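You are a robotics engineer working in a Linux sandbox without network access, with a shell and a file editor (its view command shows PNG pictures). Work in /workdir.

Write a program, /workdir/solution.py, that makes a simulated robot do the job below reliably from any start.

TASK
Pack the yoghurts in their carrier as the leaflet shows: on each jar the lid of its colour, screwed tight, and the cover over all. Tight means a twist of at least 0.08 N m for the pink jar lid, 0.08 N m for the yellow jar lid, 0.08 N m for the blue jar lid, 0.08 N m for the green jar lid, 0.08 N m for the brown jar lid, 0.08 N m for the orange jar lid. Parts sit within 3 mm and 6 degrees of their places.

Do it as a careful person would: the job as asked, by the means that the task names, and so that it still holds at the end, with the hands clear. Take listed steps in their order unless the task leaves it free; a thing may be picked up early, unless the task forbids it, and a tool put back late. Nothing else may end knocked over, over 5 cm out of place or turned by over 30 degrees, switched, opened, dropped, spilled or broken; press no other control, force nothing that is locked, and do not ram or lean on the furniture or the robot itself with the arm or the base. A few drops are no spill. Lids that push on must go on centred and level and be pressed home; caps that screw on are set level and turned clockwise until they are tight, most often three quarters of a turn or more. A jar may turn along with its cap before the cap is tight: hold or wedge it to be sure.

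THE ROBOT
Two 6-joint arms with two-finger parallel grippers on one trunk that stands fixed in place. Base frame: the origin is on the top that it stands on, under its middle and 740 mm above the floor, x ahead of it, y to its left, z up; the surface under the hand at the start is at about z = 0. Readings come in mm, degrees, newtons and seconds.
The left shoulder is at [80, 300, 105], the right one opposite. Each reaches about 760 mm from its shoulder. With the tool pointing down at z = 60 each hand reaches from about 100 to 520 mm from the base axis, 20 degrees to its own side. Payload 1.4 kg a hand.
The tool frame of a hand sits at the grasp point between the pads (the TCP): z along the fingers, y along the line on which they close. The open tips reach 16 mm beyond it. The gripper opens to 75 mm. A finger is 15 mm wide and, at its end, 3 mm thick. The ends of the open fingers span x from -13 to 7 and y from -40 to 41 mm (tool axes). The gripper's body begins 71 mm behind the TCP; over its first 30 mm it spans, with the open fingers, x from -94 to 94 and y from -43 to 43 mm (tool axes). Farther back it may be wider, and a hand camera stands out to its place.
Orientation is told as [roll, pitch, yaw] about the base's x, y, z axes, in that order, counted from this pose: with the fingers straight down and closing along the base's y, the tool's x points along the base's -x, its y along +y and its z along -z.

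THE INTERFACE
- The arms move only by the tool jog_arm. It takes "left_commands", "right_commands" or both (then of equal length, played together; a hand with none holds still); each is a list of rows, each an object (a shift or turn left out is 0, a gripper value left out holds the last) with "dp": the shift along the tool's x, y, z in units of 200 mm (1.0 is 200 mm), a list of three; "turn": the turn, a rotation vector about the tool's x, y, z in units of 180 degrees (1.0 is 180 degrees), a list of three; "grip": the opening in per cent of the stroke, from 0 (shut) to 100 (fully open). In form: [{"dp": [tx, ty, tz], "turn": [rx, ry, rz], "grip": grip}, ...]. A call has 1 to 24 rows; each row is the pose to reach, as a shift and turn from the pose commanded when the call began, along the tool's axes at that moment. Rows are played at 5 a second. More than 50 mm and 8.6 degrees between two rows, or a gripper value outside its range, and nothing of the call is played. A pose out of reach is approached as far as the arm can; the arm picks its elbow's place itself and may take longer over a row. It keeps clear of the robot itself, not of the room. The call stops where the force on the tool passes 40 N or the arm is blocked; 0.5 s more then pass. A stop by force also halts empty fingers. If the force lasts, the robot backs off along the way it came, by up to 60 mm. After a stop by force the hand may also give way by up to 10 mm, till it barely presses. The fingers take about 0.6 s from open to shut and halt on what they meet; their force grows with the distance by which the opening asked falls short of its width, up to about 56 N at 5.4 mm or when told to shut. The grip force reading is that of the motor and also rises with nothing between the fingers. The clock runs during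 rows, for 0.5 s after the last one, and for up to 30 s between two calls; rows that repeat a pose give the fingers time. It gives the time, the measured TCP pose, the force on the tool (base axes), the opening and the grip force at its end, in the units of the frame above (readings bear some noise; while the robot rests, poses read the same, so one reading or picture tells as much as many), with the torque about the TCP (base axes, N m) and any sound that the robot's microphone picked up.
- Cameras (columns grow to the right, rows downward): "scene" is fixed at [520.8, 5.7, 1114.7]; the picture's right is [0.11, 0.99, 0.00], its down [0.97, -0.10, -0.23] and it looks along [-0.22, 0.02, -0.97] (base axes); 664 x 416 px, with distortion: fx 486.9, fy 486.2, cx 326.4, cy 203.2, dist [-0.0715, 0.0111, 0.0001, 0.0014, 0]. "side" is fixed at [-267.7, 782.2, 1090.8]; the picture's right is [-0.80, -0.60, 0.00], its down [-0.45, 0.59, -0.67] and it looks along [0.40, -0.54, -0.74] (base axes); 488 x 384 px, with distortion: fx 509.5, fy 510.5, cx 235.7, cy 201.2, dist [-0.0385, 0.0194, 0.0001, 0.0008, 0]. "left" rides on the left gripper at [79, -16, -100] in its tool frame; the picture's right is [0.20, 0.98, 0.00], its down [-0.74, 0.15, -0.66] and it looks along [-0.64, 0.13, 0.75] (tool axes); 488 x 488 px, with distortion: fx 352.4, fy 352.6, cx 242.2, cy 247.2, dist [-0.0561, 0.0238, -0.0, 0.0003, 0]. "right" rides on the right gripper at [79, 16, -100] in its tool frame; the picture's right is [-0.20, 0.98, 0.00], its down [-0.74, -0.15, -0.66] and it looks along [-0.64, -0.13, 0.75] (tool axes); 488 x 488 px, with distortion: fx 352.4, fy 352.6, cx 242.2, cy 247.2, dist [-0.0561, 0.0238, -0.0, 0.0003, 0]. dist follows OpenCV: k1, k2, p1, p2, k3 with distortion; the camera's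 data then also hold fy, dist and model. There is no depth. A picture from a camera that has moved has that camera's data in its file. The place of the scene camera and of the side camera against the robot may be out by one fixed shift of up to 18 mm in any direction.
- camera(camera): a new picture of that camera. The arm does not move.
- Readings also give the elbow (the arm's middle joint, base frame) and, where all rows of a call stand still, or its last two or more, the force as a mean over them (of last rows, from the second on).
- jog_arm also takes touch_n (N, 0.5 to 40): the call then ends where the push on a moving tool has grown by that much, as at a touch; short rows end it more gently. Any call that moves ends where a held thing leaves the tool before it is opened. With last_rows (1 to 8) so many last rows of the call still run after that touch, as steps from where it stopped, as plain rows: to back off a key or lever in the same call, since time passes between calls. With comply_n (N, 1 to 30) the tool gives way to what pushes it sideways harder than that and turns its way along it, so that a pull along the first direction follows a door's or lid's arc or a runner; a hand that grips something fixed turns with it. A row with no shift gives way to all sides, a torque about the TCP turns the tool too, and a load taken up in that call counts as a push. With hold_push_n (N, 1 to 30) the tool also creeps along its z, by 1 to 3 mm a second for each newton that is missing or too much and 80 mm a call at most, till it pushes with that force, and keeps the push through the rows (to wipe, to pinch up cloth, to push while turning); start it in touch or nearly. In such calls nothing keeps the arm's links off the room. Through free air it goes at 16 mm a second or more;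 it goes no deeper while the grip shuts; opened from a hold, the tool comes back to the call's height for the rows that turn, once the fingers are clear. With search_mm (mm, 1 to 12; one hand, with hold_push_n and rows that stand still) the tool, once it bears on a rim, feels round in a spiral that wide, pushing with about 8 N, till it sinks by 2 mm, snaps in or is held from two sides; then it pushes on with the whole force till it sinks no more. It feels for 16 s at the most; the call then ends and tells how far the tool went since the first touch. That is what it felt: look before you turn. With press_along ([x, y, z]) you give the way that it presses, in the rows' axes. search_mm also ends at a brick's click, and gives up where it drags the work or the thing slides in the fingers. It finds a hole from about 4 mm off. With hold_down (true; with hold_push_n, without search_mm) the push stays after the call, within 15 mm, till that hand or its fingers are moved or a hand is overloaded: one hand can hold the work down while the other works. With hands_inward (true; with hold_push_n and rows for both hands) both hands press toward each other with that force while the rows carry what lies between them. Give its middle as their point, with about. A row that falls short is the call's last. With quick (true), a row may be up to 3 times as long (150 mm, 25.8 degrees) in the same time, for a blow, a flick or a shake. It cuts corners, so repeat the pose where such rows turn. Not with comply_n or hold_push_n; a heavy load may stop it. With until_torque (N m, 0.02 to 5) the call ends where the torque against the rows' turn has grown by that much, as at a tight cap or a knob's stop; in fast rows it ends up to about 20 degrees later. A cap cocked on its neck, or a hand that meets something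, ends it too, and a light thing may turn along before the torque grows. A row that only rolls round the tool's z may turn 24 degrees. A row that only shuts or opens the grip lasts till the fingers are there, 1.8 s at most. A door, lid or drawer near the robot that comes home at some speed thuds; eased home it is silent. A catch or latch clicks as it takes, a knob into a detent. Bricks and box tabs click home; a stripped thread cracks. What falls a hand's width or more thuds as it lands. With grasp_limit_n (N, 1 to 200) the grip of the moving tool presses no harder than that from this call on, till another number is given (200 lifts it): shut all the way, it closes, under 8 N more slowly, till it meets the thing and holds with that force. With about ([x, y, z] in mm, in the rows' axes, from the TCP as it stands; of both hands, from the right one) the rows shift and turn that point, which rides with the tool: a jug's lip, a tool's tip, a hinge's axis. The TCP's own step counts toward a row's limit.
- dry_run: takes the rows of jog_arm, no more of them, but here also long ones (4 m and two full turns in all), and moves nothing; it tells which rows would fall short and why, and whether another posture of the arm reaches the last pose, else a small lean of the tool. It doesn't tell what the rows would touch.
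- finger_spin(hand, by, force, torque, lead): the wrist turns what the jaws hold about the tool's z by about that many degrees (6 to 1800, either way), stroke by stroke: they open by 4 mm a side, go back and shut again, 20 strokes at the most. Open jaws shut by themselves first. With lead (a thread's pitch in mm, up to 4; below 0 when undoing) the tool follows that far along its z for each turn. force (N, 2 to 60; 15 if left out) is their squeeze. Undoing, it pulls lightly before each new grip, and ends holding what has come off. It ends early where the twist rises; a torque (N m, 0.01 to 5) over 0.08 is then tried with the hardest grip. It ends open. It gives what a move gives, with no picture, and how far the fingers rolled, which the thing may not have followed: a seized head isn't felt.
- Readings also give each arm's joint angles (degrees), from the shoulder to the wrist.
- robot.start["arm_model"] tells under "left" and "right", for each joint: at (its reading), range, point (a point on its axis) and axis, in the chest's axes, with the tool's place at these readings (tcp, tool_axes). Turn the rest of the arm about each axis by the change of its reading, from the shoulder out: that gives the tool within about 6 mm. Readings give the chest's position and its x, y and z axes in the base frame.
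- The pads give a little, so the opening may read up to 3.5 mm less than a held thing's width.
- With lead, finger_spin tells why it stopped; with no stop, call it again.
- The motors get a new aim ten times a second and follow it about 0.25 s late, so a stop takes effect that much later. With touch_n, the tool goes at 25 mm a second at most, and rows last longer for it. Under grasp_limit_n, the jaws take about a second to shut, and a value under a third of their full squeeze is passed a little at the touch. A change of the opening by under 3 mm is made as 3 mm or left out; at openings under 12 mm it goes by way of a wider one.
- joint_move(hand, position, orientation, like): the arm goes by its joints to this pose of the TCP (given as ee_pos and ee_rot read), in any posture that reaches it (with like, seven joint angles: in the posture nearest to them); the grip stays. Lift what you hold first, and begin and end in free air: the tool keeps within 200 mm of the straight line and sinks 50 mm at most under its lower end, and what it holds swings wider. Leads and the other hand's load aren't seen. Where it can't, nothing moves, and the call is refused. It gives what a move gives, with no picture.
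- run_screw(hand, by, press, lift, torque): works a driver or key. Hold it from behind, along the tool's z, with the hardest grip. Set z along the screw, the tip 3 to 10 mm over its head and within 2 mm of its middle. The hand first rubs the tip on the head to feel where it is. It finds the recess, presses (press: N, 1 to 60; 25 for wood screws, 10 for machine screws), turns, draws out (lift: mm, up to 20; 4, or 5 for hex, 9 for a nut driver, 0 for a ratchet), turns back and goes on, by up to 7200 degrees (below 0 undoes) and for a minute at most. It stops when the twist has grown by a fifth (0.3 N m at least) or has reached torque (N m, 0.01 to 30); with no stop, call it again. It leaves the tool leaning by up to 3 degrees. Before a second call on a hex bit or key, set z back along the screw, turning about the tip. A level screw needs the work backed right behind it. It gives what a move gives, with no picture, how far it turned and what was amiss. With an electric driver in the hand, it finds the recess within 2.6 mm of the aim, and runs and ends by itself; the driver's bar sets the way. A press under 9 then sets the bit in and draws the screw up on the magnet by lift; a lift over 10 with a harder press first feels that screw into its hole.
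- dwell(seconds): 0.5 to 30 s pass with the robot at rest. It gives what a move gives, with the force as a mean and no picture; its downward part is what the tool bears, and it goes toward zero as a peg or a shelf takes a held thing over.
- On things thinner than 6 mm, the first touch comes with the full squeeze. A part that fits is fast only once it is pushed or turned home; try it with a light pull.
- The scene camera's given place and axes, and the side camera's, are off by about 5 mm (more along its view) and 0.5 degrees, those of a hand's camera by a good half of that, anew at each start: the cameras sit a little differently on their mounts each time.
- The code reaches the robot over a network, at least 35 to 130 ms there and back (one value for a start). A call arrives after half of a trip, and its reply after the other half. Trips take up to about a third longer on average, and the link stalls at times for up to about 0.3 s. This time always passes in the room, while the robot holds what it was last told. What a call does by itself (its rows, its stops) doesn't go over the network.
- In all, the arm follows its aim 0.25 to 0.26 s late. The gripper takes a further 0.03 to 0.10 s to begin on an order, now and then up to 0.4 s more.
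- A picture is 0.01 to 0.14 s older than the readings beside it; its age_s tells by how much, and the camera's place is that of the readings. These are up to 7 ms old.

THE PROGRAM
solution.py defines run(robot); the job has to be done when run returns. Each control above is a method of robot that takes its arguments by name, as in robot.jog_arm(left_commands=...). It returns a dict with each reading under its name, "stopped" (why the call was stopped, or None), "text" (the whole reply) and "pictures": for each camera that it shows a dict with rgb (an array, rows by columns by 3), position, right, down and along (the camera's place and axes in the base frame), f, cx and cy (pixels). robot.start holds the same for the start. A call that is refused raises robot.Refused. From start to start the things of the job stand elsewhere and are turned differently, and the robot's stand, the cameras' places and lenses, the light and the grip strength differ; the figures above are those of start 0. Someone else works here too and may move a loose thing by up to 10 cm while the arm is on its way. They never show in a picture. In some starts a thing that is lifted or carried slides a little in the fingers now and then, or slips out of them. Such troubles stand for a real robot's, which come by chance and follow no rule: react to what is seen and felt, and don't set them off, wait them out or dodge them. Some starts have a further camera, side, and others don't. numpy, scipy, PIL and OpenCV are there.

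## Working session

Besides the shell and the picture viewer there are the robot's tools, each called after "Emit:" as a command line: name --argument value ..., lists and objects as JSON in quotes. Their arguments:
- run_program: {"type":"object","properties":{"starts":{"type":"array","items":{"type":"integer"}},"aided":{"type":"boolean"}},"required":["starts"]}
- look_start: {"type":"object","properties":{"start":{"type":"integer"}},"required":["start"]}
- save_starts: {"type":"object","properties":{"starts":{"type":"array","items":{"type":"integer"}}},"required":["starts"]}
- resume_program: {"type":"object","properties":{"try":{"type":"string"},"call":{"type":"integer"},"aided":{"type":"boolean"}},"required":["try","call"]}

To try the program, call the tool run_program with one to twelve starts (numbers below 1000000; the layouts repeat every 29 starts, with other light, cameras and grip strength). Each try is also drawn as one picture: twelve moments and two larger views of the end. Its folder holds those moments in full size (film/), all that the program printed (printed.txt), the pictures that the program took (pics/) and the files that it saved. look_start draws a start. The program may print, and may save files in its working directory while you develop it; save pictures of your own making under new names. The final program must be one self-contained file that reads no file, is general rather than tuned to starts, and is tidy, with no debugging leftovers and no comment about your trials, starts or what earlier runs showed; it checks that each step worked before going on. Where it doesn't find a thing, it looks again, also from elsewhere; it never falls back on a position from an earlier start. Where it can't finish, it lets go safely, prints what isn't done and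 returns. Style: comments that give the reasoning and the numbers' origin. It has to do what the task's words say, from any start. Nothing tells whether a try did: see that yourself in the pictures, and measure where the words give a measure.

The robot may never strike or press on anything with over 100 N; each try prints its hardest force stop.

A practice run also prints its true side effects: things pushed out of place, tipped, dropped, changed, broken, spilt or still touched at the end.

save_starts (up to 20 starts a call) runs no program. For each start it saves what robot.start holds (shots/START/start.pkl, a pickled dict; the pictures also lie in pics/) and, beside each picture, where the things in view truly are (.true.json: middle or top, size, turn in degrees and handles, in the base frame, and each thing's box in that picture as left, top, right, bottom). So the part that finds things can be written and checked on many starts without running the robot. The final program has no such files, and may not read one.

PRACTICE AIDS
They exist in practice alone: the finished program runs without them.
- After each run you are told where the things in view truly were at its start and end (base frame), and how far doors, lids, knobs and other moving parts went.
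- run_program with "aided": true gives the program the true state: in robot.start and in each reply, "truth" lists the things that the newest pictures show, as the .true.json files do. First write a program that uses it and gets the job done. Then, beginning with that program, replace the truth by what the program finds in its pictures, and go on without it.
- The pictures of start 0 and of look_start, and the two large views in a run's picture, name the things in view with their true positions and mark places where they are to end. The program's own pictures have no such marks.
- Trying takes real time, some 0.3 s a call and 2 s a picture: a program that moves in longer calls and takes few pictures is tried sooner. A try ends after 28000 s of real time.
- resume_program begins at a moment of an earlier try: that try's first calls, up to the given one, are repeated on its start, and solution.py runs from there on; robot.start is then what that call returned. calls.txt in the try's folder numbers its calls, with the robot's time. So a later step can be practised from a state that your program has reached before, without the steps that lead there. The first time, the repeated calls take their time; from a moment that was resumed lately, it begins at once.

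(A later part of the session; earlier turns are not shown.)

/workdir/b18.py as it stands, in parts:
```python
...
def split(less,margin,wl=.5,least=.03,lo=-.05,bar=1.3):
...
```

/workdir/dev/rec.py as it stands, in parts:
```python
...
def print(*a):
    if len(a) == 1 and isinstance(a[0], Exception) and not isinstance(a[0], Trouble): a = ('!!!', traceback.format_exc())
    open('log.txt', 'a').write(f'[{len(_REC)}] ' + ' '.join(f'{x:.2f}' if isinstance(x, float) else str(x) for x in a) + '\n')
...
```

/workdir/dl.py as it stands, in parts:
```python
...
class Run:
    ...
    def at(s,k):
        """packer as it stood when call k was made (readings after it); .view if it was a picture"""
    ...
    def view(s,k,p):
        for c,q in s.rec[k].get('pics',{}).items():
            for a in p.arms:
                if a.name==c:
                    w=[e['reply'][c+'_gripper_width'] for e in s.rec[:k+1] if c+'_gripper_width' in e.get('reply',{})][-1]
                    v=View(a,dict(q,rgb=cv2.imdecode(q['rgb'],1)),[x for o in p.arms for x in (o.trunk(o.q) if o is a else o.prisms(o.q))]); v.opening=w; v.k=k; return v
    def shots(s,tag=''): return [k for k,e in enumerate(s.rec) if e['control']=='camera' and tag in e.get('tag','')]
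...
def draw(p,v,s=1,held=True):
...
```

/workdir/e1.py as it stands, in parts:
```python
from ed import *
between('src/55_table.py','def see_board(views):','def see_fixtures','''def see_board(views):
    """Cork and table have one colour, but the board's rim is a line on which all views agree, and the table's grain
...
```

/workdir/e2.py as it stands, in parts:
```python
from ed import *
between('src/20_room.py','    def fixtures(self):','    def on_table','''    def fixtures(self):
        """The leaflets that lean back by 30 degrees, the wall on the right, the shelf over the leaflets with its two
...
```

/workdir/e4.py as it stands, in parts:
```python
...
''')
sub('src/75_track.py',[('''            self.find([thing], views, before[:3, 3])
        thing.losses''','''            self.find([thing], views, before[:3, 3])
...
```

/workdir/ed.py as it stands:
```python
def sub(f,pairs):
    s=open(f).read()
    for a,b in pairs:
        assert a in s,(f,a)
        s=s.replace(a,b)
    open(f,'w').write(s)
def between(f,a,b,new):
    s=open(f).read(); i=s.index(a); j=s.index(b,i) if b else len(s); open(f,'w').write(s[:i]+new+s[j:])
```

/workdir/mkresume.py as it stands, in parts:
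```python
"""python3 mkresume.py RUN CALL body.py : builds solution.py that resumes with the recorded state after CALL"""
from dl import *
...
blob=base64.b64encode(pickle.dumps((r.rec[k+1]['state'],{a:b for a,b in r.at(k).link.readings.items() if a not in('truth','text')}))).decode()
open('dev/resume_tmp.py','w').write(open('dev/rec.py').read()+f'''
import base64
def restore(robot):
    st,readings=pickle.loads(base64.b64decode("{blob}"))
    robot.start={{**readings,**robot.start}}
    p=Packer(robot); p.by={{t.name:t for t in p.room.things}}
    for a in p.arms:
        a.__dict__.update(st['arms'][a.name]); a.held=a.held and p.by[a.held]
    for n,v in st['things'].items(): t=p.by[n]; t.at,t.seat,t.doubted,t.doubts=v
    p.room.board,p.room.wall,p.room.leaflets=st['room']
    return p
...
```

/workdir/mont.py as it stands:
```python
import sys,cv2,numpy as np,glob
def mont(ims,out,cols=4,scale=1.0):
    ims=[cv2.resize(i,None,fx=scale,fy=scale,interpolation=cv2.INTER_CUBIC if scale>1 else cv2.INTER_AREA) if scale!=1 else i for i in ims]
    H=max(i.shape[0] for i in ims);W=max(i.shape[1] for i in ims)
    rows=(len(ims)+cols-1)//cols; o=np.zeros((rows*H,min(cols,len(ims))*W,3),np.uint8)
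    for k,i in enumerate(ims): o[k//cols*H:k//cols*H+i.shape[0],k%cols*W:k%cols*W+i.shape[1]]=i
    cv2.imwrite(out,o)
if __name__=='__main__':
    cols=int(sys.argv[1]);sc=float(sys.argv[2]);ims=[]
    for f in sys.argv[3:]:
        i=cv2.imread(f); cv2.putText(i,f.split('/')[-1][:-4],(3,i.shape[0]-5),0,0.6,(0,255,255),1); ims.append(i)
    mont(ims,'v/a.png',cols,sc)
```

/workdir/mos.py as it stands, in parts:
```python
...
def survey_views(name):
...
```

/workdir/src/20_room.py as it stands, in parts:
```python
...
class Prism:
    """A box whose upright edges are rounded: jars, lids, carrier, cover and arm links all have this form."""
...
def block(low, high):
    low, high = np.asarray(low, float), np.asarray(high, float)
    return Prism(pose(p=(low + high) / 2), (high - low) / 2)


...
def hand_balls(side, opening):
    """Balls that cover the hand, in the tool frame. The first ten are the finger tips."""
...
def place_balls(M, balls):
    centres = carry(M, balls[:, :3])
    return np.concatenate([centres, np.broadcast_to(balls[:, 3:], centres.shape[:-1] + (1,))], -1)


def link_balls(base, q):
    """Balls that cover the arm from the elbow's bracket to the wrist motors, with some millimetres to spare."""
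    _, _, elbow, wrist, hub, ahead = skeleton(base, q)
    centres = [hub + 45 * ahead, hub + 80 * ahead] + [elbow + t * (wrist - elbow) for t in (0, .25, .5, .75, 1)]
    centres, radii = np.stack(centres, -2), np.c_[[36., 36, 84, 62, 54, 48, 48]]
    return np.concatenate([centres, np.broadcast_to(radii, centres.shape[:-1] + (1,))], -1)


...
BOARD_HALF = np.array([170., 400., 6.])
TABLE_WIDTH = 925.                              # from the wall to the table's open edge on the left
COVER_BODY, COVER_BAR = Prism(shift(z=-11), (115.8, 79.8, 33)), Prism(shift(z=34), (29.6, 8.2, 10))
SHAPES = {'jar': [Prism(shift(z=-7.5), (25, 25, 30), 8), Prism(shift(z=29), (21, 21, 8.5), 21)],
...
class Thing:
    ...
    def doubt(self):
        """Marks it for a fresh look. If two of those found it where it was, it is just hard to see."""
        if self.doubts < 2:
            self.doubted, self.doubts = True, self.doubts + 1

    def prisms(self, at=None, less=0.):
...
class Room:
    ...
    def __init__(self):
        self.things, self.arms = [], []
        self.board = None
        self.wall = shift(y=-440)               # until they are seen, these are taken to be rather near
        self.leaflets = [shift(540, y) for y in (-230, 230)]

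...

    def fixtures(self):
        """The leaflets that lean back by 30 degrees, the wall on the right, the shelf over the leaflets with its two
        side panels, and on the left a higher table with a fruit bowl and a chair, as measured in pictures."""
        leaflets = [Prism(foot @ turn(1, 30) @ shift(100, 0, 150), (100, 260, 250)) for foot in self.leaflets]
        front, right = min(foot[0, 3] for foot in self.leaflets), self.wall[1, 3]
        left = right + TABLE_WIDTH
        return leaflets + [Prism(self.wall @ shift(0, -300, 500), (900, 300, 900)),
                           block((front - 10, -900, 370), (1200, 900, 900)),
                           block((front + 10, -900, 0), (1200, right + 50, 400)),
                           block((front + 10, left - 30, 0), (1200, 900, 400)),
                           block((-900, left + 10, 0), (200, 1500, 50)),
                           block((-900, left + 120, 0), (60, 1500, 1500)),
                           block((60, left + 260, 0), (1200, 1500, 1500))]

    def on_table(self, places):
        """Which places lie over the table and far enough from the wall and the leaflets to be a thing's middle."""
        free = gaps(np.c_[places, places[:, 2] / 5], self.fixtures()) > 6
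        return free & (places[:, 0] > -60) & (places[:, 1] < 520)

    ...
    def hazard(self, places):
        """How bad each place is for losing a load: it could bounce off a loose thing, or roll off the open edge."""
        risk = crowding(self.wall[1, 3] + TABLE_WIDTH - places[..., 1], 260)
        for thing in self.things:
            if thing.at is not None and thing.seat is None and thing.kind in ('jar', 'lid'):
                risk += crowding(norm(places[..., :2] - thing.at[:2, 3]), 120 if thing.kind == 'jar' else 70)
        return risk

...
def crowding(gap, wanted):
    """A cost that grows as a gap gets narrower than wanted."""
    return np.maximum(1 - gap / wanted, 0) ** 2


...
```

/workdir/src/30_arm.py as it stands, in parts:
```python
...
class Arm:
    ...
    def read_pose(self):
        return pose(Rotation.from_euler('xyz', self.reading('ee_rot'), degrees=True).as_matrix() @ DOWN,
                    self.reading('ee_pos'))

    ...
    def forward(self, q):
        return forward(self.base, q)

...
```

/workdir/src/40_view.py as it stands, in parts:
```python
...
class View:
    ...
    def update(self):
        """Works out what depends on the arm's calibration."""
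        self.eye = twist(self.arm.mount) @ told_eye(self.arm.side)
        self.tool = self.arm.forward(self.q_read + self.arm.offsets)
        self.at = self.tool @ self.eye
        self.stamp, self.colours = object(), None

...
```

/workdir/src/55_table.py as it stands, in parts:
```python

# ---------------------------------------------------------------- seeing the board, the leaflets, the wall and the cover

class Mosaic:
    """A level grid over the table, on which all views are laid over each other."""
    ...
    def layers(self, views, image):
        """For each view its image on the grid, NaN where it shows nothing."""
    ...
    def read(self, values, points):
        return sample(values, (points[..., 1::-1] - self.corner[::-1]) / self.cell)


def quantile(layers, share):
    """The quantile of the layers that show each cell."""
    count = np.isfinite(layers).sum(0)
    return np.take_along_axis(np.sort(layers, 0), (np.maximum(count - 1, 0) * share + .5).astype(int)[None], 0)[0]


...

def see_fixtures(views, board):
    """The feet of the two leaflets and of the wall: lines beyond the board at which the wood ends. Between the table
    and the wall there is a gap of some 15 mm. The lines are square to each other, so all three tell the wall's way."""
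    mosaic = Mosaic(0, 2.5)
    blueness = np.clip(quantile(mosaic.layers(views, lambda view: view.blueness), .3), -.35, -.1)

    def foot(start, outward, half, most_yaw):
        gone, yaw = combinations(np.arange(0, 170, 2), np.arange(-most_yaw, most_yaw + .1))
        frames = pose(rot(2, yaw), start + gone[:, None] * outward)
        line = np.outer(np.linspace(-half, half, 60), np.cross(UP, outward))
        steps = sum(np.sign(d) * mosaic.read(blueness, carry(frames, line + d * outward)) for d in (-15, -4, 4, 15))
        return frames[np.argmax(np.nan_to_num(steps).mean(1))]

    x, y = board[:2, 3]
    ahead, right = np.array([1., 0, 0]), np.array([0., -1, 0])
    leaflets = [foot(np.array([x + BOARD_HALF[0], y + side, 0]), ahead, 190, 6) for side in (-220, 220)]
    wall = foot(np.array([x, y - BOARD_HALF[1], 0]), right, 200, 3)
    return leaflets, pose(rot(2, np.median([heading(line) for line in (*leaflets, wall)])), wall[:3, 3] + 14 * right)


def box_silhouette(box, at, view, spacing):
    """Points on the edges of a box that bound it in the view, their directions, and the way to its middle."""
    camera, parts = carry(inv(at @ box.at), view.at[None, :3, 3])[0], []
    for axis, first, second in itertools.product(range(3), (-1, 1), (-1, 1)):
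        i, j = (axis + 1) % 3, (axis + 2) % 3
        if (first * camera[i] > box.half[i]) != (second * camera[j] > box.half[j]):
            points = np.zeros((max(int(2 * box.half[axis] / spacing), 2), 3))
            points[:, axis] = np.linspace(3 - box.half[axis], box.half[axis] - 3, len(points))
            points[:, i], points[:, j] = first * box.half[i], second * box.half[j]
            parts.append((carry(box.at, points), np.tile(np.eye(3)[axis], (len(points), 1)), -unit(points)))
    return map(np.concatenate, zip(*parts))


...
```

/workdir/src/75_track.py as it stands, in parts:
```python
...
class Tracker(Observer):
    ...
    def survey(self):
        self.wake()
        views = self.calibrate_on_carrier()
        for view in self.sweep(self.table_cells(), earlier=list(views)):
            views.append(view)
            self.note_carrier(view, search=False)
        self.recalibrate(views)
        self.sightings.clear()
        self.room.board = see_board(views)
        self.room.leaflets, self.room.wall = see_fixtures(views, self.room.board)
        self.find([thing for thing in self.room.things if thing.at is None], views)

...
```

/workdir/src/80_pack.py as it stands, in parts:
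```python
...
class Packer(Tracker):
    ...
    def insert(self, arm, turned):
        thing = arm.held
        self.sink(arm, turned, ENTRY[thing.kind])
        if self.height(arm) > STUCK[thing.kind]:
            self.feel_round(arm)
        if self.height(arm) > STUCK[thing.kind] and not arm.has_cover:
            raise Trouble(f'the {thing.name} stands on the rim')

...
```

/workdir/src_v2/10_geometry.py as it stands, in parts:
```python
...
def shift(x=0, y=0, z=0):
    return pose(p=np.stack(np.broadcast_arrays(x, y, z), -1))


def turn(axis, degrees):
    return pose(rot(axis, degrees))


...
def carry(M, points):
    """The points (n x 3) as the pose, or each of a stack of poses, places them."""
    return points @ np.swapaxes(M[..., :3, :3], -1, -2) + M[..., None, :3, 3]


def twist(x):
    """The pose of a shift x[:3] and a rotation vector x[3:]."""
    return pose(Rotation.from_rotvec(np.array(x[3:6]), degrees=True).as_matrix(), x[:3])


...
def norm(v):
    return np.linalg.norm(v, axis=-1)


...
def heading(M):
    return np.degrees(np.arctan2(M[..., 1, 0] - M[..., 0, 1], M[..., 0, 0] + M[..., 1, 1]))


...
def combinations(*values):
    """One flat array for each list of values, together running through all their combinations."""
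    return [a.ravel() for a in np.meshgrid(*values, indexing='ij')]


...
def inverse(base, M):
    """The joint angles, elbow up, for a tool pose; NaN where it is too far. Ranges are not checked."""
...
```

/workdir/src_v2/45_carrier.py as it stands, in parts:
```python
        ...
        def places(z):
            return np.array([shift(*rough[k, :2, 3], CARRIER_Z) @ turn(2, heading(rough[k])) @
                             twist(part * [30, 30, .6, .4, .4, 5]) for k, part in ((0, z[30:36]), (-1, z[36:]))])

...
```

```bash
cd /workdir && cat > /tmp/a.py <<'E'
import sys; sys.path.insert(0,'/workdir')
from dl import *
ims=[]
r=Run('022_start42')
for k in r.shots():
    if k in range(104,107) or k in range(545,573):
        p=r.at(k); ims.append(draw(p,p.view,1))
r=Run('022_start51')
for k in r.shots():
    if k in range(757,792):
        p=r.at(k); ims.append(draw(p,p.view,1))
mont(ims,'m239.png',5)
for k in (771,772,773):
    print(k,r.rec[k]['control'],r.rec[k]['tag'],[l for l in r.rec[k]['reply']['text'].split('\n') if l.startswith('right') or 'stop' in l])
p=r.at(772); a=p.arms[1]
for k in (772,):
    e=r.rec[k]; a=r.at(k).arms[1]
    for row in e['kw'].get('right_commands',[]):
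        M=a.aim@twist(np.r_[np.array(row['dp'])*200,np.array(row['turn'])*180]); q=inverse(a.told_base,M)+a.offsets
        b=place_balls(a.forward(q),hand_balls(-1,70)); print(q,a.forward(q)[:3,3],'min y %.0f'%(b[:,1]-b[:,3]).min(),np.argmin(b[:,1]-b[:,3]))
E
sed -i 's/^        p.room.board,p.room.wall,p.room.leaflets=st\[.room.\]/        p.room.board,p.room.wall,p.room.leaflets=st["room"]/' dl.py; python3 /tmp/a.py
```

```text
771 camera /pack/fetch/locate []
772 jog_arm /pack/fetch/take ['right_ee_pos: [313.7, -387.6, 133.2]', 'right_ee_rot: [11.4, -13.6, -65.8]', 'right_ft_force: [0.2, 0.3, -0.5]', 'right_wrist_torque: [0.02, -0.02, -0.02]', 'right_gripper_width: 66.1', 'right_grasp_force: 0.2', 'right_joint angles: [-25.0, -10.0, 0.0, 112.1, 60.2, 90.1, 39.5]', 'right_elbow: [36.1, -288.9, 365.1]', "right joints allow a turn about the tool's z of: [80.0, -170.0]", 'stops so far: 2, the hardest at 40 N', 'stopped in row 16 (right hand): the force on the tool passed its limit at 40 N (the readings are from after the stop); the commanded pose is now the measured one']
773 jog_arm /pack/fetch/locate ['right_ee_pos: [307.5, -386.0, 130.2]', 'right_ee_rot: [-0.8, -1.5, -41.2]', 'right_ft_force: [-6.9, 15.0, 6.7]', 'right_wrist_torque: [-1.99, -0.5, -0.15]', 'right_gripper_width: 74.5', 'right_grasp_force: 0.1', 'right_joint angles: [-21.6, 5.7, 0.0, 97.2, 75.9, 91.2, 19.6]', 'right_elbow: [102.9, -316.9, 368.1]', "right joints allow a turn about the tool's z of: [100.0, -140.0]", 'stops so far: 2, the hardest at 40 N']
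[-18.84 -16.8  120.89  45.04  -1.79  39.83] [ 283.88 -424.85  139.89] min y -467 36
[-19.41 -16.53 120.13  45.7   -1.74  33.27] [ 282.16 -422.83  140.45] min y -467 36
[-19.98 -16.26 119.38  46.36  -1.68  26.71] [ 280.98 -420.62  141.28] min y -467 36
[-20.54 -16.   118.62  47.02  -1.63  20.15] [ 280.35 -418.3   142.37] min y -465 36
[-21.11 -15.73 117.87  47.68  -1.57  13.59] [ 280.27 -415.96  143.75] min y -468 30
[-21.67 -15.46 117.11  48.34  -1.52   7.03] [ 280.75 -413.67  145.41] min y -473 30
[-22.24 -15.2  116.35  49.    -1.46   0.47] [ 281.75 -411.51  147.36] min y -477 30
[-22.81 -14.93 115.6   49.65  -1.41  -6.09] [ 283.27 -409.57  149.6 ] min y -480 30
[-23.37 -14.67 114.84  50.31  -1.35 -12.64] [ 285.26 -407.91  152.13] min y -482 30
[-23.94 -14.4  114.09  50.97  -1.3  -19.2 ] [ 287.68 -406.61  154.94] min y -483 30
[-24.5  -14.13 113.33  51.63  -1.24 -25.75] [ 290.49 -405.73  158.01] min y -484 30
[-25.07 -13.87 112.58  52.29  -1.19 -32.31] [ 293.63 -405.32  161.33] min y -484 30
[-25.64 -13.6  111.82  52.95  -1.13 -38.86] [ 297.04 -405.44  164.87] min y -486 38
[-25.73  -7.38 111.69  49.97  -1.12 -39.97] [ 312.78 -412.81  139.17] min y -496 38
[-25.73  -0.12 111.69  46.34  -1.12 -39.97] [ 327.39 -419.85  105.27] min y -505 38
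[-25.73   3.44 111.69  44.56  -1.12 -39.97] [ 333.18 -422.65   87.61] min y -509 38
```

View /workdir/m239.png

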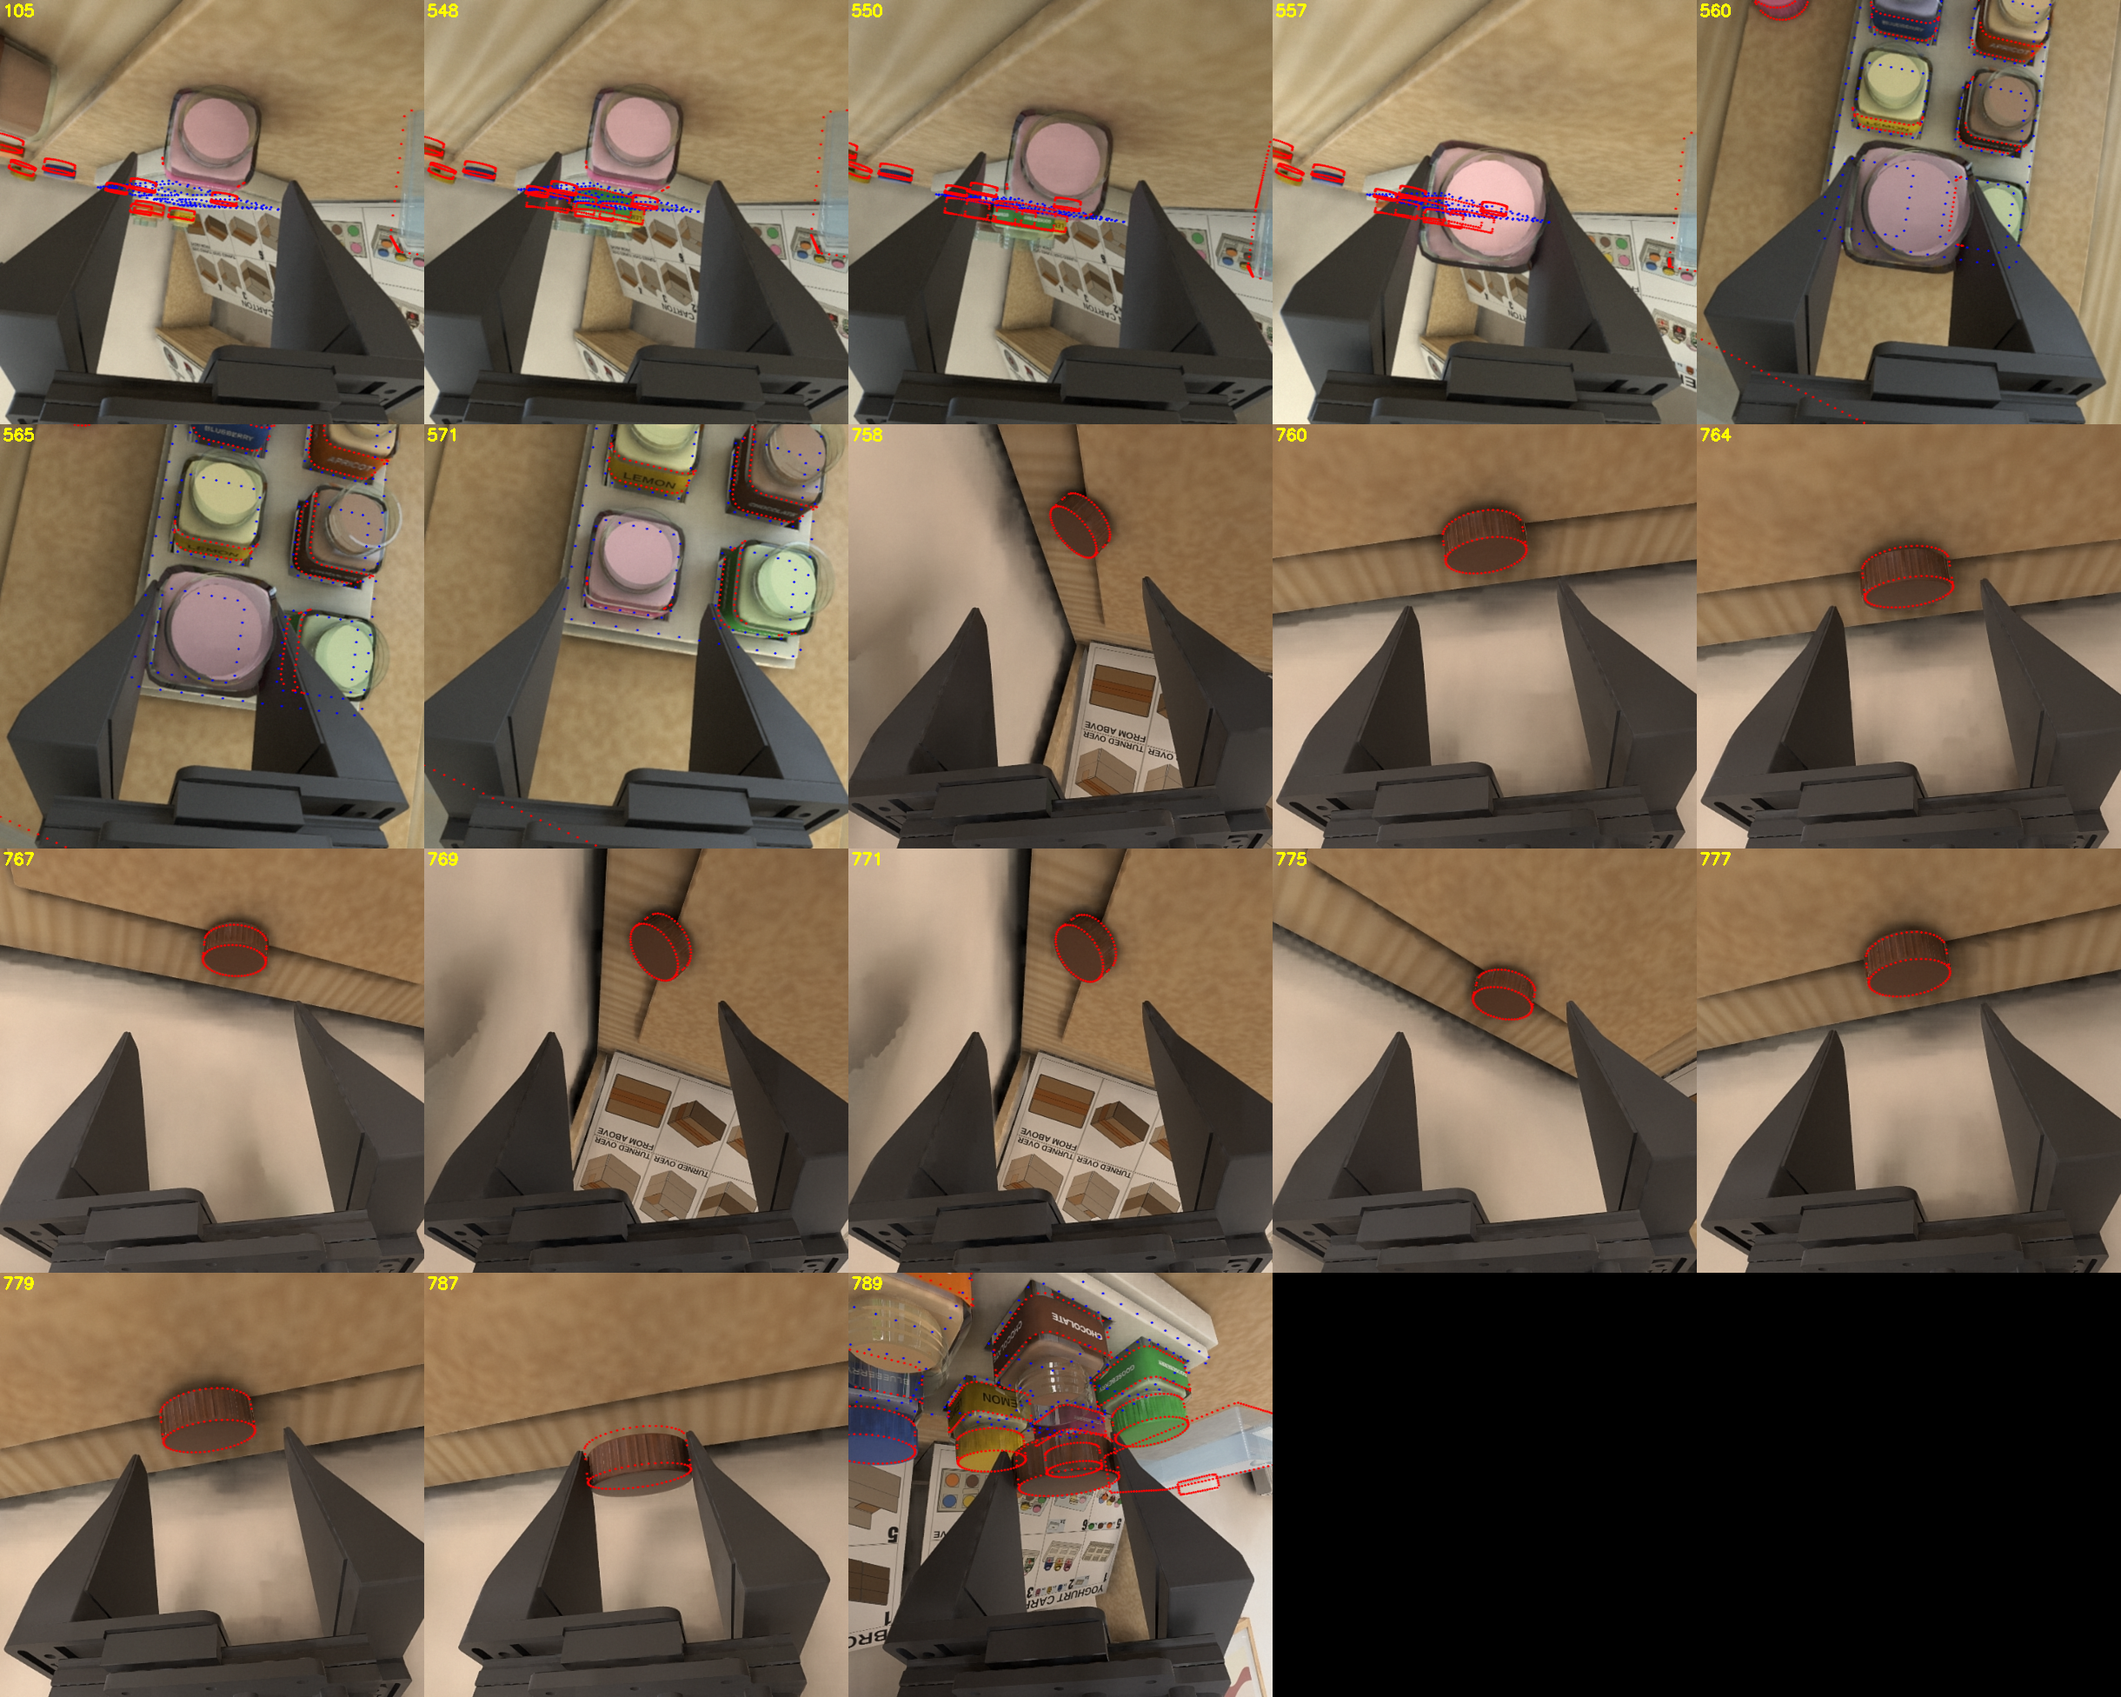

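```bash
cd /workdir && cat > /tmp/a.py <<'E'
import sys; sys.path.insert(0,'/workdir')
from dl import *
r=Run('022_start51')
a=r.at(760).arms[1]
for k in range(756,790):
    e=r.rec[k]
    if e['control']!='jog_arm': continue
    a.link.readings.update(e['reply'])
    b=place_balls(a.tool,hand_balls(-1,a.width)); i=np.argmin(b[:,1]-b[:,3]); lb=link_balls(a.base,a.q); j=np.argmin(lb[:,1]-lb[:,3])
    print(k,e['tag'],'hand min y %.0f'%(b[i,1]-b[i,3]),i,b[i,:3],'links %.0f'%(lb[j,1]-lb[j,3]),j,e['reply']['right_ft_force'],e['reply']['right_wrist_torque'],'miss %.1f'%norm((a.read_pose()-r.rec[k+1]['state']['arms']['right']['aim'])[:3,3]))
for name in '022_start52','022_start53','019_start23','022_start42','022_start46','022_start47','022_start49','022_start50','022_start55','022_start65','021_start29','021_start30','021_start36':
    r=Run(name); a=r.at(200).arms[1]; L=[]
    for k,e in enumerate(r.rec):
        if e['control']!='jog_arm' or 'reply' not in e: continue
        a.link.readings.update(e['reply'])
        b=place_balls(a.tool,hand_balls(-1,a.width)); i=np.argmin(b[:,1]-b[:,3]); L.append((round(b[i,1]-b[i,3]),int(i),round(b[i,2]),k,round(e['reply']['right_ft_force'][1],1)))
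    print(name,sorted(L)[:4])
E
python3 /tmp/a.py
```

```text
756 /pack/fetch/locate hand min y -445 2 [ 288.91 -443.25  137.98] links -386 1 [2.1, 1.0, 1.9] [0.01, -0.03, -0.03] miss 3.5
759 /pack/fetch/take hand min y -495 38 [ 317.94 -479.48  192.21] links -484 1 [-0.2, -0.7, 0.6] [0.01, 0.09, -0.05] miss 3.9
761 /pack/fetch/take hand min y -497 38 [ 322.34 -481.04  164.18] links -487 1 [-3.1, 2.2, -0.9] [-0.17, -0.05, 0.02] miss 7.9
762 /pack/fetch/take hand min y -497 38 [ 322.19 -481.25  163.41] links -488 1 [4.0, 4.9, 4.9] [-0.86, 0.19, -0.26] miss 14.5
763 /pack/fetch/take hand min y -497 38 [ 321.76 -481.5   163.25] links -489 1 [2.1, 9.6, 5.2] [-1.21, 0.37, -0.3] miss 21.4
765 /pack/back_off hand min y -489 38 [ 318.94 -472.9   201.72] links -480 1 [-0.2, -0.2, -1.6] [0.04, -0.02, 0.03] miss 4.4
766 /pack/review/locate hand min y -481 38 [ 318.3  -464.99  245.96] links -462 1 [-0.1, 0.0, -0.5] [0.01, -0.01, -0.02] miss 3.5
768 /pack/review/locate hand min y -469 36 [ 278.47 -456.86  205.86] links -432 1 [1.0, 0.1, 0.1] [0.02, -0.01, -0.03] miss 1.8
770 /pack/fetch/locate hand min y -469 36 [ 278.9  -456.56  205.2 ] links -432 1 [0.7, -0.5, 0.3] [0.0, 0.01, 0.0] miss 1.6
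772 /pack/fetch/take hand min y -489 38 [ 275.94 -472.53  243.78] links -476 1 [0.2, 0.3, -0.5] [0.02, -0.02, -0.02] miss 0.0
773 /pack/fetch/locate hand min y -489 30 [ 309.37 -477.1   196.98] links -480 1 [-6.9, 15.0, 6.7] [-1.99, -0.5, -0.15] miss 38.0
776 /pack/fetch/take hand min y -496 40 [ 381.8  -480.34  191.63] links -488 1 [0.5, 0.3, 0.1] [0.02, 0.05, -0.04] miss 4.4
778 /pack/fetch/take hand min y -499 40 [ 385.3  -482.62  162.19] links -490 1 [0.2, -0.1, 1.7] [0.03, 0.0, -0.03] miss 2.6
780 /pack/fetch/take hand min y -499 40 [ 384.6  -483.02  162.08] links -491 1 [0.1, 0.5, 0.7] [0.02, -0.03, -0.03] miss 1.8
781 /pack/fetch/take hand min y -501 40 [ 385.33 -485.01  137.91] links -494 1 [1.1, 3.8, 2.6] [-0.47, -0.01, 0.07] miss 9.2
782 /pack/fetch/take hand min y -501 40 [ 384.26 -485.03  133.86] links -494 1 [1.4, 5.9, 3.7] [-0.72, 0.1, 0.11] miss 14.7
783 /pack/fetch/take hand min y -502 40 [ 383.98 -485.75  134.01] links -496 1 [1.2, 7.6, 2.8] [-1.08, 0.23, 0.12] miss 21.3
784 /pack/fetch/take hand min y -502 40 [ 382.84 -486.31  132.97] links -498 1 [0.0, 9.5, 3.6] [-0.84, 0.0, 0.05] miss 22.6
785 /pack/fetch/take hand min y -502 40 [ 382.4  -486.34  134.61] links -500 1 [2.4, 6.8, 0.2] [-0.42, -0.05, 0.03] miss 22.8
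786 /pack/fetch/take hand min y -501 40 [ 377.11 -485.04  171.41] links -497 1 [-1.1, 1.4, -2.3] [0.02, 0.06, 0.12] miss 16.2
788 /pack/approach hand min y -146 53 [ 190.86 -126.33  168.  ] links -365 2 [0.0, 0.2, 0.9] [0.05, -0.04, 0.03] miss 4.3
022_start52 [(-486, 31, 141, 108, -0.3), (-485, 31, 141, 109, 0.4), (-485, 31, 145, 110, 0.2), (-484, 31, 143, 107, -1.2)]
022_start53 [(-486, 30, 109, 368, 1.1), (-485, 30, 105, 369, 0.6), (-485, 38, 137, 370, 0.4), (-485, 38, 146, 371, -0.3)]
019_start23 [(-492, 31, 139, 1167, 0.6), (-491, 31, 138, 1168, 0.9), (-491, 31, 141, 1169, 0.9), (-491, 31, 142, 1166, 1.2)]
022_start42 [(-440, 40, 138, 633, 3.4), (-440, 40, 145, 634, 1.1), (-439, 31, 106, 632, 6.4), (-438, 31, 106, 631, 7.8)]
022_start46 [(-438, 53, 207, 267, 0.2), (-437, 53, 205, 264, 0.0), (-437, 53, 206, 265, 0.6), (-437, 53, 206, 266, -0.7)]
022_start47 [(-437, 36, 138, 588, 1.2), (-436, 36, 115, 590, -0.7), (-433, 36, 88, 593, -0.1), (-433, 36, 111, 592, -1.6)]
022_start49 [(-436, 40, 135, 530, 0.5), (-436, 40, 140, 529, 0.9), (-435, 40, 136, 531, 0.0), (-435, 40, 137, 532, 0.1)]
022_start50 [(-424, 40, 128, 323, -0.6), (-424, 40, 138, 324, -0.2), (-423, 40, 130, 322, -0.6), (-418, 40, 158, 319, 0.2)]
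022_start55 [(-425, 36, 91, 184, -0.5), (-424, 36, 94, 185, -1.2), (-422, 36, 81, 189, 1.7), (-422, 36, 116, 182, -0.2)]
022_start65 [(-426, 38, 115, 386, 1.1), (-426, 38, 117, 385, 0.1), (-426, 53, 231, 377, 1.4), (-426, 53, 233, 374, 1.1)]
021_start29 [(-434, 47, 219, 216, 0.0), (-431, 30, 192, 356, 1.4), (-430, 36, 136, 209, -0.3), (-430, 36, 140, 207, 0.0)]
021_start30 [(-442, 53, 174, 223, 0.6), (-442, 53, 176, 225, 0.5), (-441, 53, 173, 224, 0.0), (-432, 53, 198, 222, 0.3)]
021_start36 [(-427, 53, 229, 769, -0.1), (-425, 38, 117, 780, 0.5), (-425, 38, 117, 781, 1.2), (-425, 38, 119, 779, -0.7)]
```

```bash
cd /workdir && python3 - <<'E'
from ed import *
sub('src/20_room.py',[
("TABLE_WIDTH = 925.                              # from the wall to the table's open edge on the left\n",
 "TABLE_WIDTH, WALL_GAP = 916., 10.               # the table's left edge is open, and the wall runs along its right one\n"),
("        self.wall = shift(y=-440)               # until they are seen, these are taken to be rather near\n",
 "        self.right_edge = -430.                 # until they are seen, these are taken to be rather near\n"),
("crowding(self.wall[1, 3] + TABLE_WIDTH - places[..., 1], 260)","crowding(self.right_edge + TABLE_WIDTH - places[..., 1], 260)"),
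('''        """Marks it for a fresh look. If two of those found it where it was, it is just hard to see."""
        if self.doubts < 2:
            self.doubted, self.doubts = True, self.doubts + 1
''','''        """Marks it for a fresh look and a fresh try. If two such looks found it where it was, it is just hard to see."""
        if self.doubts < 2:
            self.doubted, self.doubts, self.tried = True, self.doubts + 1, []
''')])
between('src/20_room.py','    def fixtures(self):','    def on_table','''    def fixtures(self):
        """The leaflets that lean back by 30 degrees, the wall on the right, the shelf over the leaflets with its two
        side panels, and on the left a higher table with a fruit bowl and a chair, as measured in pictures. Behind
        the table, where the elbow swings out and no hand camera looks, the wall gets a wider berth."""
        leaflets = [Prism(foot @ turn(1, 30) @ shift(100, 0, 150), (100, 260, 250)) for foot in self.leaflets]
        front = min(foot[0, 3] for foot in self.leaflets)
        wall, left = self.right_edge - WALL_GAP, self.right_edge + TABLE_WIDTH
        return leaflets + [block((-900, -1200, -400), (1200, wall, 1500)),
                           block((-900, -1200, -400), (-150, wall + 36, 1500)),
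                           block((front - 10, -900, 370), (1200, 900, 900)),
                           block((front + 10, -900, 0), (1200, wall + 46, 400)),
                           block((front + 10, left - 35, 0), (1200, 900, 400)),
                           block((-900, left + 5, 0), (200, 1500, 50)),
                           block((-900, left + 115, 0), (60, 1500, 1500)),
                           block((60, left + 255, 0), (1200, 1500, 1500))]

''')
between('src/55_table.py','def see_fixtures','def box_silhouette','''def see_leaflets(views, board):
    """The feet of the two leaflets: lines beyond the board at which the wood ends."""
    mosaic = Mosaic(0, 2.5)
    blueness = np.clip(quantile(mosaic.layers(views, lambda view: view.blueness), .3), -.35, -.1)
    gone, yaw = combinations(np.arange(0, 170, 2), np.arange(-6, 7))
    line, feet = np.outer(np.linspace(-190, 190, 60), (0, 1, 0)), []
    for side in -220, 220:
        frames = shift(board[0, 3] + BOARD_HALF[0] + gone, board[1, 3] + side) @ turn(2, yaw)
        steps = sum(np.sign(d) * mosaic.read(blueness, carry(frames, line + (d, 0, 0))) for d in (-15, -4, 4, 15))
        feet.append(frames[np.argmax(np.nan_to_num(steps).mean(1))])
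    return feet


def see_right_edge(views):
    """The robot is bolted square to the table. At both side edges the wood ends, in a line on which all views agree.
    The colour alone would not do, as the wall looks like wood where it lies in a warm shadow."""
    mosaic = Mosaic(0, 2.5)
    blueness = np.clip(quantile(mosaic.layers(views, lambda view: view.blueness), .3), -.35, 0)
    slope = np.minimum(abs(quantile(np.gradient(mosaic.layers(views, lambda view: view.lightness), axis=2), .5)), .15)
    edges, score = np.arange(-540., -380, 2), 0
    for across, outward in (0, -1), (TABLE_WIDTH, 1):
        lines = carry(shift(y=edges + across), np.outer(np.linspace(80, 560, 80), (1, 0, 0)))
        steps = sum(np.sign(d) * mosaic.read(blueness, lines + (0, d * outward, 0)) for d in (-15, -4, 4, 15))
        score += (np.nan_to_num(steps) + 4 * np.nan_to_num(mosaic.read(slope, lines))).mean(1)
    return edges[np.argmax(score)]


''')
sub('src/55_table.py',[("# ---------------------------------------------------------------- seeing the board, the leaflets, the wall and the cover","# ---------------------------------------------------------------- seeing the table, the board and the cover")])
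sub('src/75_track.py',[("self.room.leaflets, self.room.wall = see_fixtures(views, self.room.board)","self.room.leaflets, self.room.right_edge = see_leaflets(views, self.room.board), see_right_edge(views)")])
sub('dev/rec.py',[("p.room.wall","p.room.right_edge")])
sub('dl.py',[('p.room.board,p.room.wall,p.room.leaflets=st["room"]','p.room.board,w,p.room.leaflets=st["room"]; p.room.right_edge=w[1,3]+14 if np.ndim(w) else w')])
sub('mkresume.py',[("p.room.board,p.room.wall,p.room.leaflets=st['room']","p.room.board,w,p.room.leaflets=st['room']; p.room.right_edge=w[1,3]+14 if np.ndim(w) else w")])
E
cat mock.py; cat > /tmp/a.py <<'E'
import sys; sys.path.insert(0,'/workdir')
from dl import *
from mos import survey_views
for name in '022_start51','021_start38','019_start27','022_start46','021_start39':
    p,views=survey_views(name)
    t=time.time(); print(name,see_right_edge(views),[ (l[0,3].round(),heading(l).round()) for l in see_leaflets(views,p.room.board)],[(l[0,3].round(),heading(l).round()) for l in p.room.leaflets],time.time()-t)
E
python3 /tmp/a.py
```

```text
"""kinematic mock: vision replaced by belief; checks planner and control flow"""
from dl import *
import json,traceback
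class Mock:
    class Refused(Exception): pass
    def __init__(s,start):
        s.start=start; s.r={k:v for k,v in start.items() if k!='pictures'}; s.n=0; s.rows=0; s.pics=0
        s.cmd={h:pose(Rotation.from_euler('xyz',s.r[h+'_ee_rot'],degrees=True).as_matrix()@DOWN,s.r[h+'_ee_pos']) for h in('left','right')}; s.turned=0
    def out(s,stop=None):
        s.n+=1
        for h in s.cmd: s.r[h+'_wrist_torque']=[0,0,.3*(s.turned>450)]
        for h,M in s.cmd.items(): s.r[h+'_ee_pos']=M[:3,3].copy(); s.r[h+'_ee_rot']=Rotation.from_matrix(M[:3,:3]@DOWN).as_euler('xyz',degrees=True)
        return dict(s.r,stopped=stop,text='')
    def jog_arm(s,left_commands=None,right_commands=None,**k):
        h='left' if left_commands else 'right'; rows=left_commands or right_commands; assert 1<=len(rows)<=24; M0=s.cmd[h]; last=np.eye(4); s.rows+=len(rows)
        for r in rows:
            D=twist(np.r_[200*np.array(r.get('dp',[0,0,0])),180*np.array(r.get('turn',[0,0,0]))]); d=untwist(inv(last)@D); last=D
            if norm(d[:3])>50 or norm(d[3:])>8.6: raise s.Refused(f'row too long {d}')
            prev=s.cmd[h]; s.cmd[h]=M0@D
            if 'grip' in r: s.r[h+'_gripper_width']=r['grip']*.75 or s.width
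            if 'until_torque' in k:
                s.turned+=7.5; s.cmd[h][2,3]=M0[2,3]-.08*len(rows)*.5
                if s.turned>450: s.cmd[h]=prev; return s.out('torque')
        return s.out()
    def joint_move(s,**k): return s.out()
    def camera(s,camera): s.pics+=1; return dict(pictures={camera:s.start['pictures'][camera]})
def shut(self,arm,thing):
    grasp=inv(thing.at)@arm.tool; self.link.robot.width={'jar':49.9,'lid':47.6,'cover':(16 if abs(grasp[1,1])>.7 else 59)}[thing.kind]+(6 if thing.askew(inv(grasp))>5 else 0); return _shut(self,arm,thing)
_shut=Packer.shut; Packer.shut=shut; Packer.track_cover=lambda s,v,g,*a:g; Mock.dry_run=lambda s,**k:dict(text='')
for n in('track','track_carrier','track_held'): setattr(Packer,n,lambda *a,**k:True)
Packer.notice=lambda *a:None
import dl; dl.mouth_up=lambda *a:.05; dl.refit=lambda t,at,*a,**k:(at,1.); dl.find_pot=lambda t,p,v:(1,t.at); Packer.locate=lambda *a,**k:[]; dl.best_views=lambda v,*a:v; dl.fit_cover=lambda at,*a,**k:(1,at); dl.print=lambda *a:(a[0].startswith('   ') if isinstance(a[0],str) else 0) or LOG.append('' if any(str(a[0])[-9:] in x for x in LOG) else f'[{str(a[0])[-28:]}]')
def layout(n):
    start=pickle.load(open(f'shots/{n}/start.pkl','rb')); T={}
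    for f in glob.glob(f'shots/{n}/pics/*.true.json'):
        j=json.load(open(f)); T.update({t['name']:t for t in (j if isinstance(j,list) else j['things'])})
    p=Packer(Mock(start)); room=p.room; P=lambda t:pose(rot(2,t['yaw']),t['centre'])
    room.board=pose(rot(2,wrap(T['jar board']['yaw'],90)),T['jar board']['centre']) if 'jar board' in T else shift(322,-24,6); room.wall=shift(y=room.board[1,3]-462)
    room.leaflets=[shift(T[k]['centre'][0]-96,T[k]['centre'][1]) if k in T else shift(room.board[0,3]+235,room.board[1,3]+y) for k,y in(('carton leaflet',-220),('yoghurt leaflet',220))]
    known=pickle.load(open('poses.pkl','rb')).get(n%29,{}) if os.path.exists('poses.pkl') else {}
    if 'room' in known: room.board,room.wall,room.leaflets=known['room']; room.wall=room.wall@shift(y=-14*(room.wall[1,3]>-442))
    for t in room.things:
        x=T.get({'jar':f'{t.colour} yoghurt jar','lid':f'{t.colour} jar lid','cover':'carrier cover','carrier':'yoghurt carrier'}[t.kind])
        if t.name in known: t.at=known[t.name]
        elif x:
            t.at=P(x)
            if x['tilt']>4:
                c=np.array(x['centre'])-room.board[:3,3]; az=(0 if c[0]>0 else 180) if abs(c[0])-170>abs(c[1])-400 else 90*np.sign(c[1])
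                t.at=pose(rot(2,az)@rot(1,x['tilt']),x['centre'])
    y=heading(p.carrier.at); p.carrier.at=p.carrier.at@turn(2,wrap(y+70,180)-70-y)
    for a in p.arms: a.landmark=p.carrier.at
    return p
def say(name,f):
    g=getattr(Packer,name)
    def h(self,*a,**k): LOG.append(f(self,*a)); return g(self,*a,**k)
    setattr(Packer,name,h)
LOG=[]
say('take',lambda s,arm,t,g,v:f'{arm.name[0]}{np.degrees(np.arctan2(np.hypot(*g[:2,2]),-g[2,2])):.0f}'+(f'~{t.askew(inv(g)):.0f}' if t.askew(inv(g))>3 else ''))
say('set_down',lambda s,arm,at:f'>({at[0,3]:.0f},{at[1,3]:.0f},t{tilt(at):.0f})')
if __name__=='__main__':
  for n in map(int,sys.argv[1:]):
    p=layout(n); t0=time.time(); p.wake(); out=[]
    for t in (*p.jars.values(),*p.lids.values(),*([p.cover] if hasattr(p,'seat_cover') else [])):
        if t.at is None: out.append(t.name+' ?'); continue
        p.link.robot.turned=0; LOG.clear(); at=t.at; p.pack(t); ok=t.done; out.append((t.colour or 'C')[:2]+':'+''.join(LOG)+('' if ok else f' FAIL {at[:3,3].round()} {tilt(at):.0f}'))
    r=p.link.robot; print(n,' '.join(out),f'| {time.time()-t0:.0f}s',flush=True)
022_start51 -486.0 [(np.float64(609.0), np.float64(0.0)), (np.float64(601.0), np.float64(0.0))] [(np.float64(609.0), np.float64(0.0)), (np.float64(601.0), np.float64(0.0))] 3.644420862197876
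021_start38 -438.0 [(np.float64(599.0), np.float64(0.0)), (np.float64(595.0), np.float64(0.0))] [(np.float64(599.0), np.float64(0.0)), (np.float64(595.0), np.float64(0.0))] 3.2022929191589355
019_start27 -428.0 [(np.float64(602.0), np.float64(0.0)), (np.float64(602.0), np.float64(0.0))] [(np.float64(602.0), np.float64(0.0)), (np.float64(602.0), np.float64(0.0))] 3.290440082550049
022_start46 -438.0 [(np.float64(608.0), np.float64(-1.0)), (np.float64(606.0), np.float64(0.0))] [(np.float64(608.0), np.float64(-1.0)), (np.float64(606.0), np.float64(0.0))] 3.3420093059539795
021_start39 -440.0 [(np.float64(602.0), np.float64(-1.0)), (np.float64(600.0), np.float64(0.0))] [(np.float64(602.0), np.float64(-1.0)), (np.float64(600.0), np.float64(0.0))] 3.6017978191375732
```

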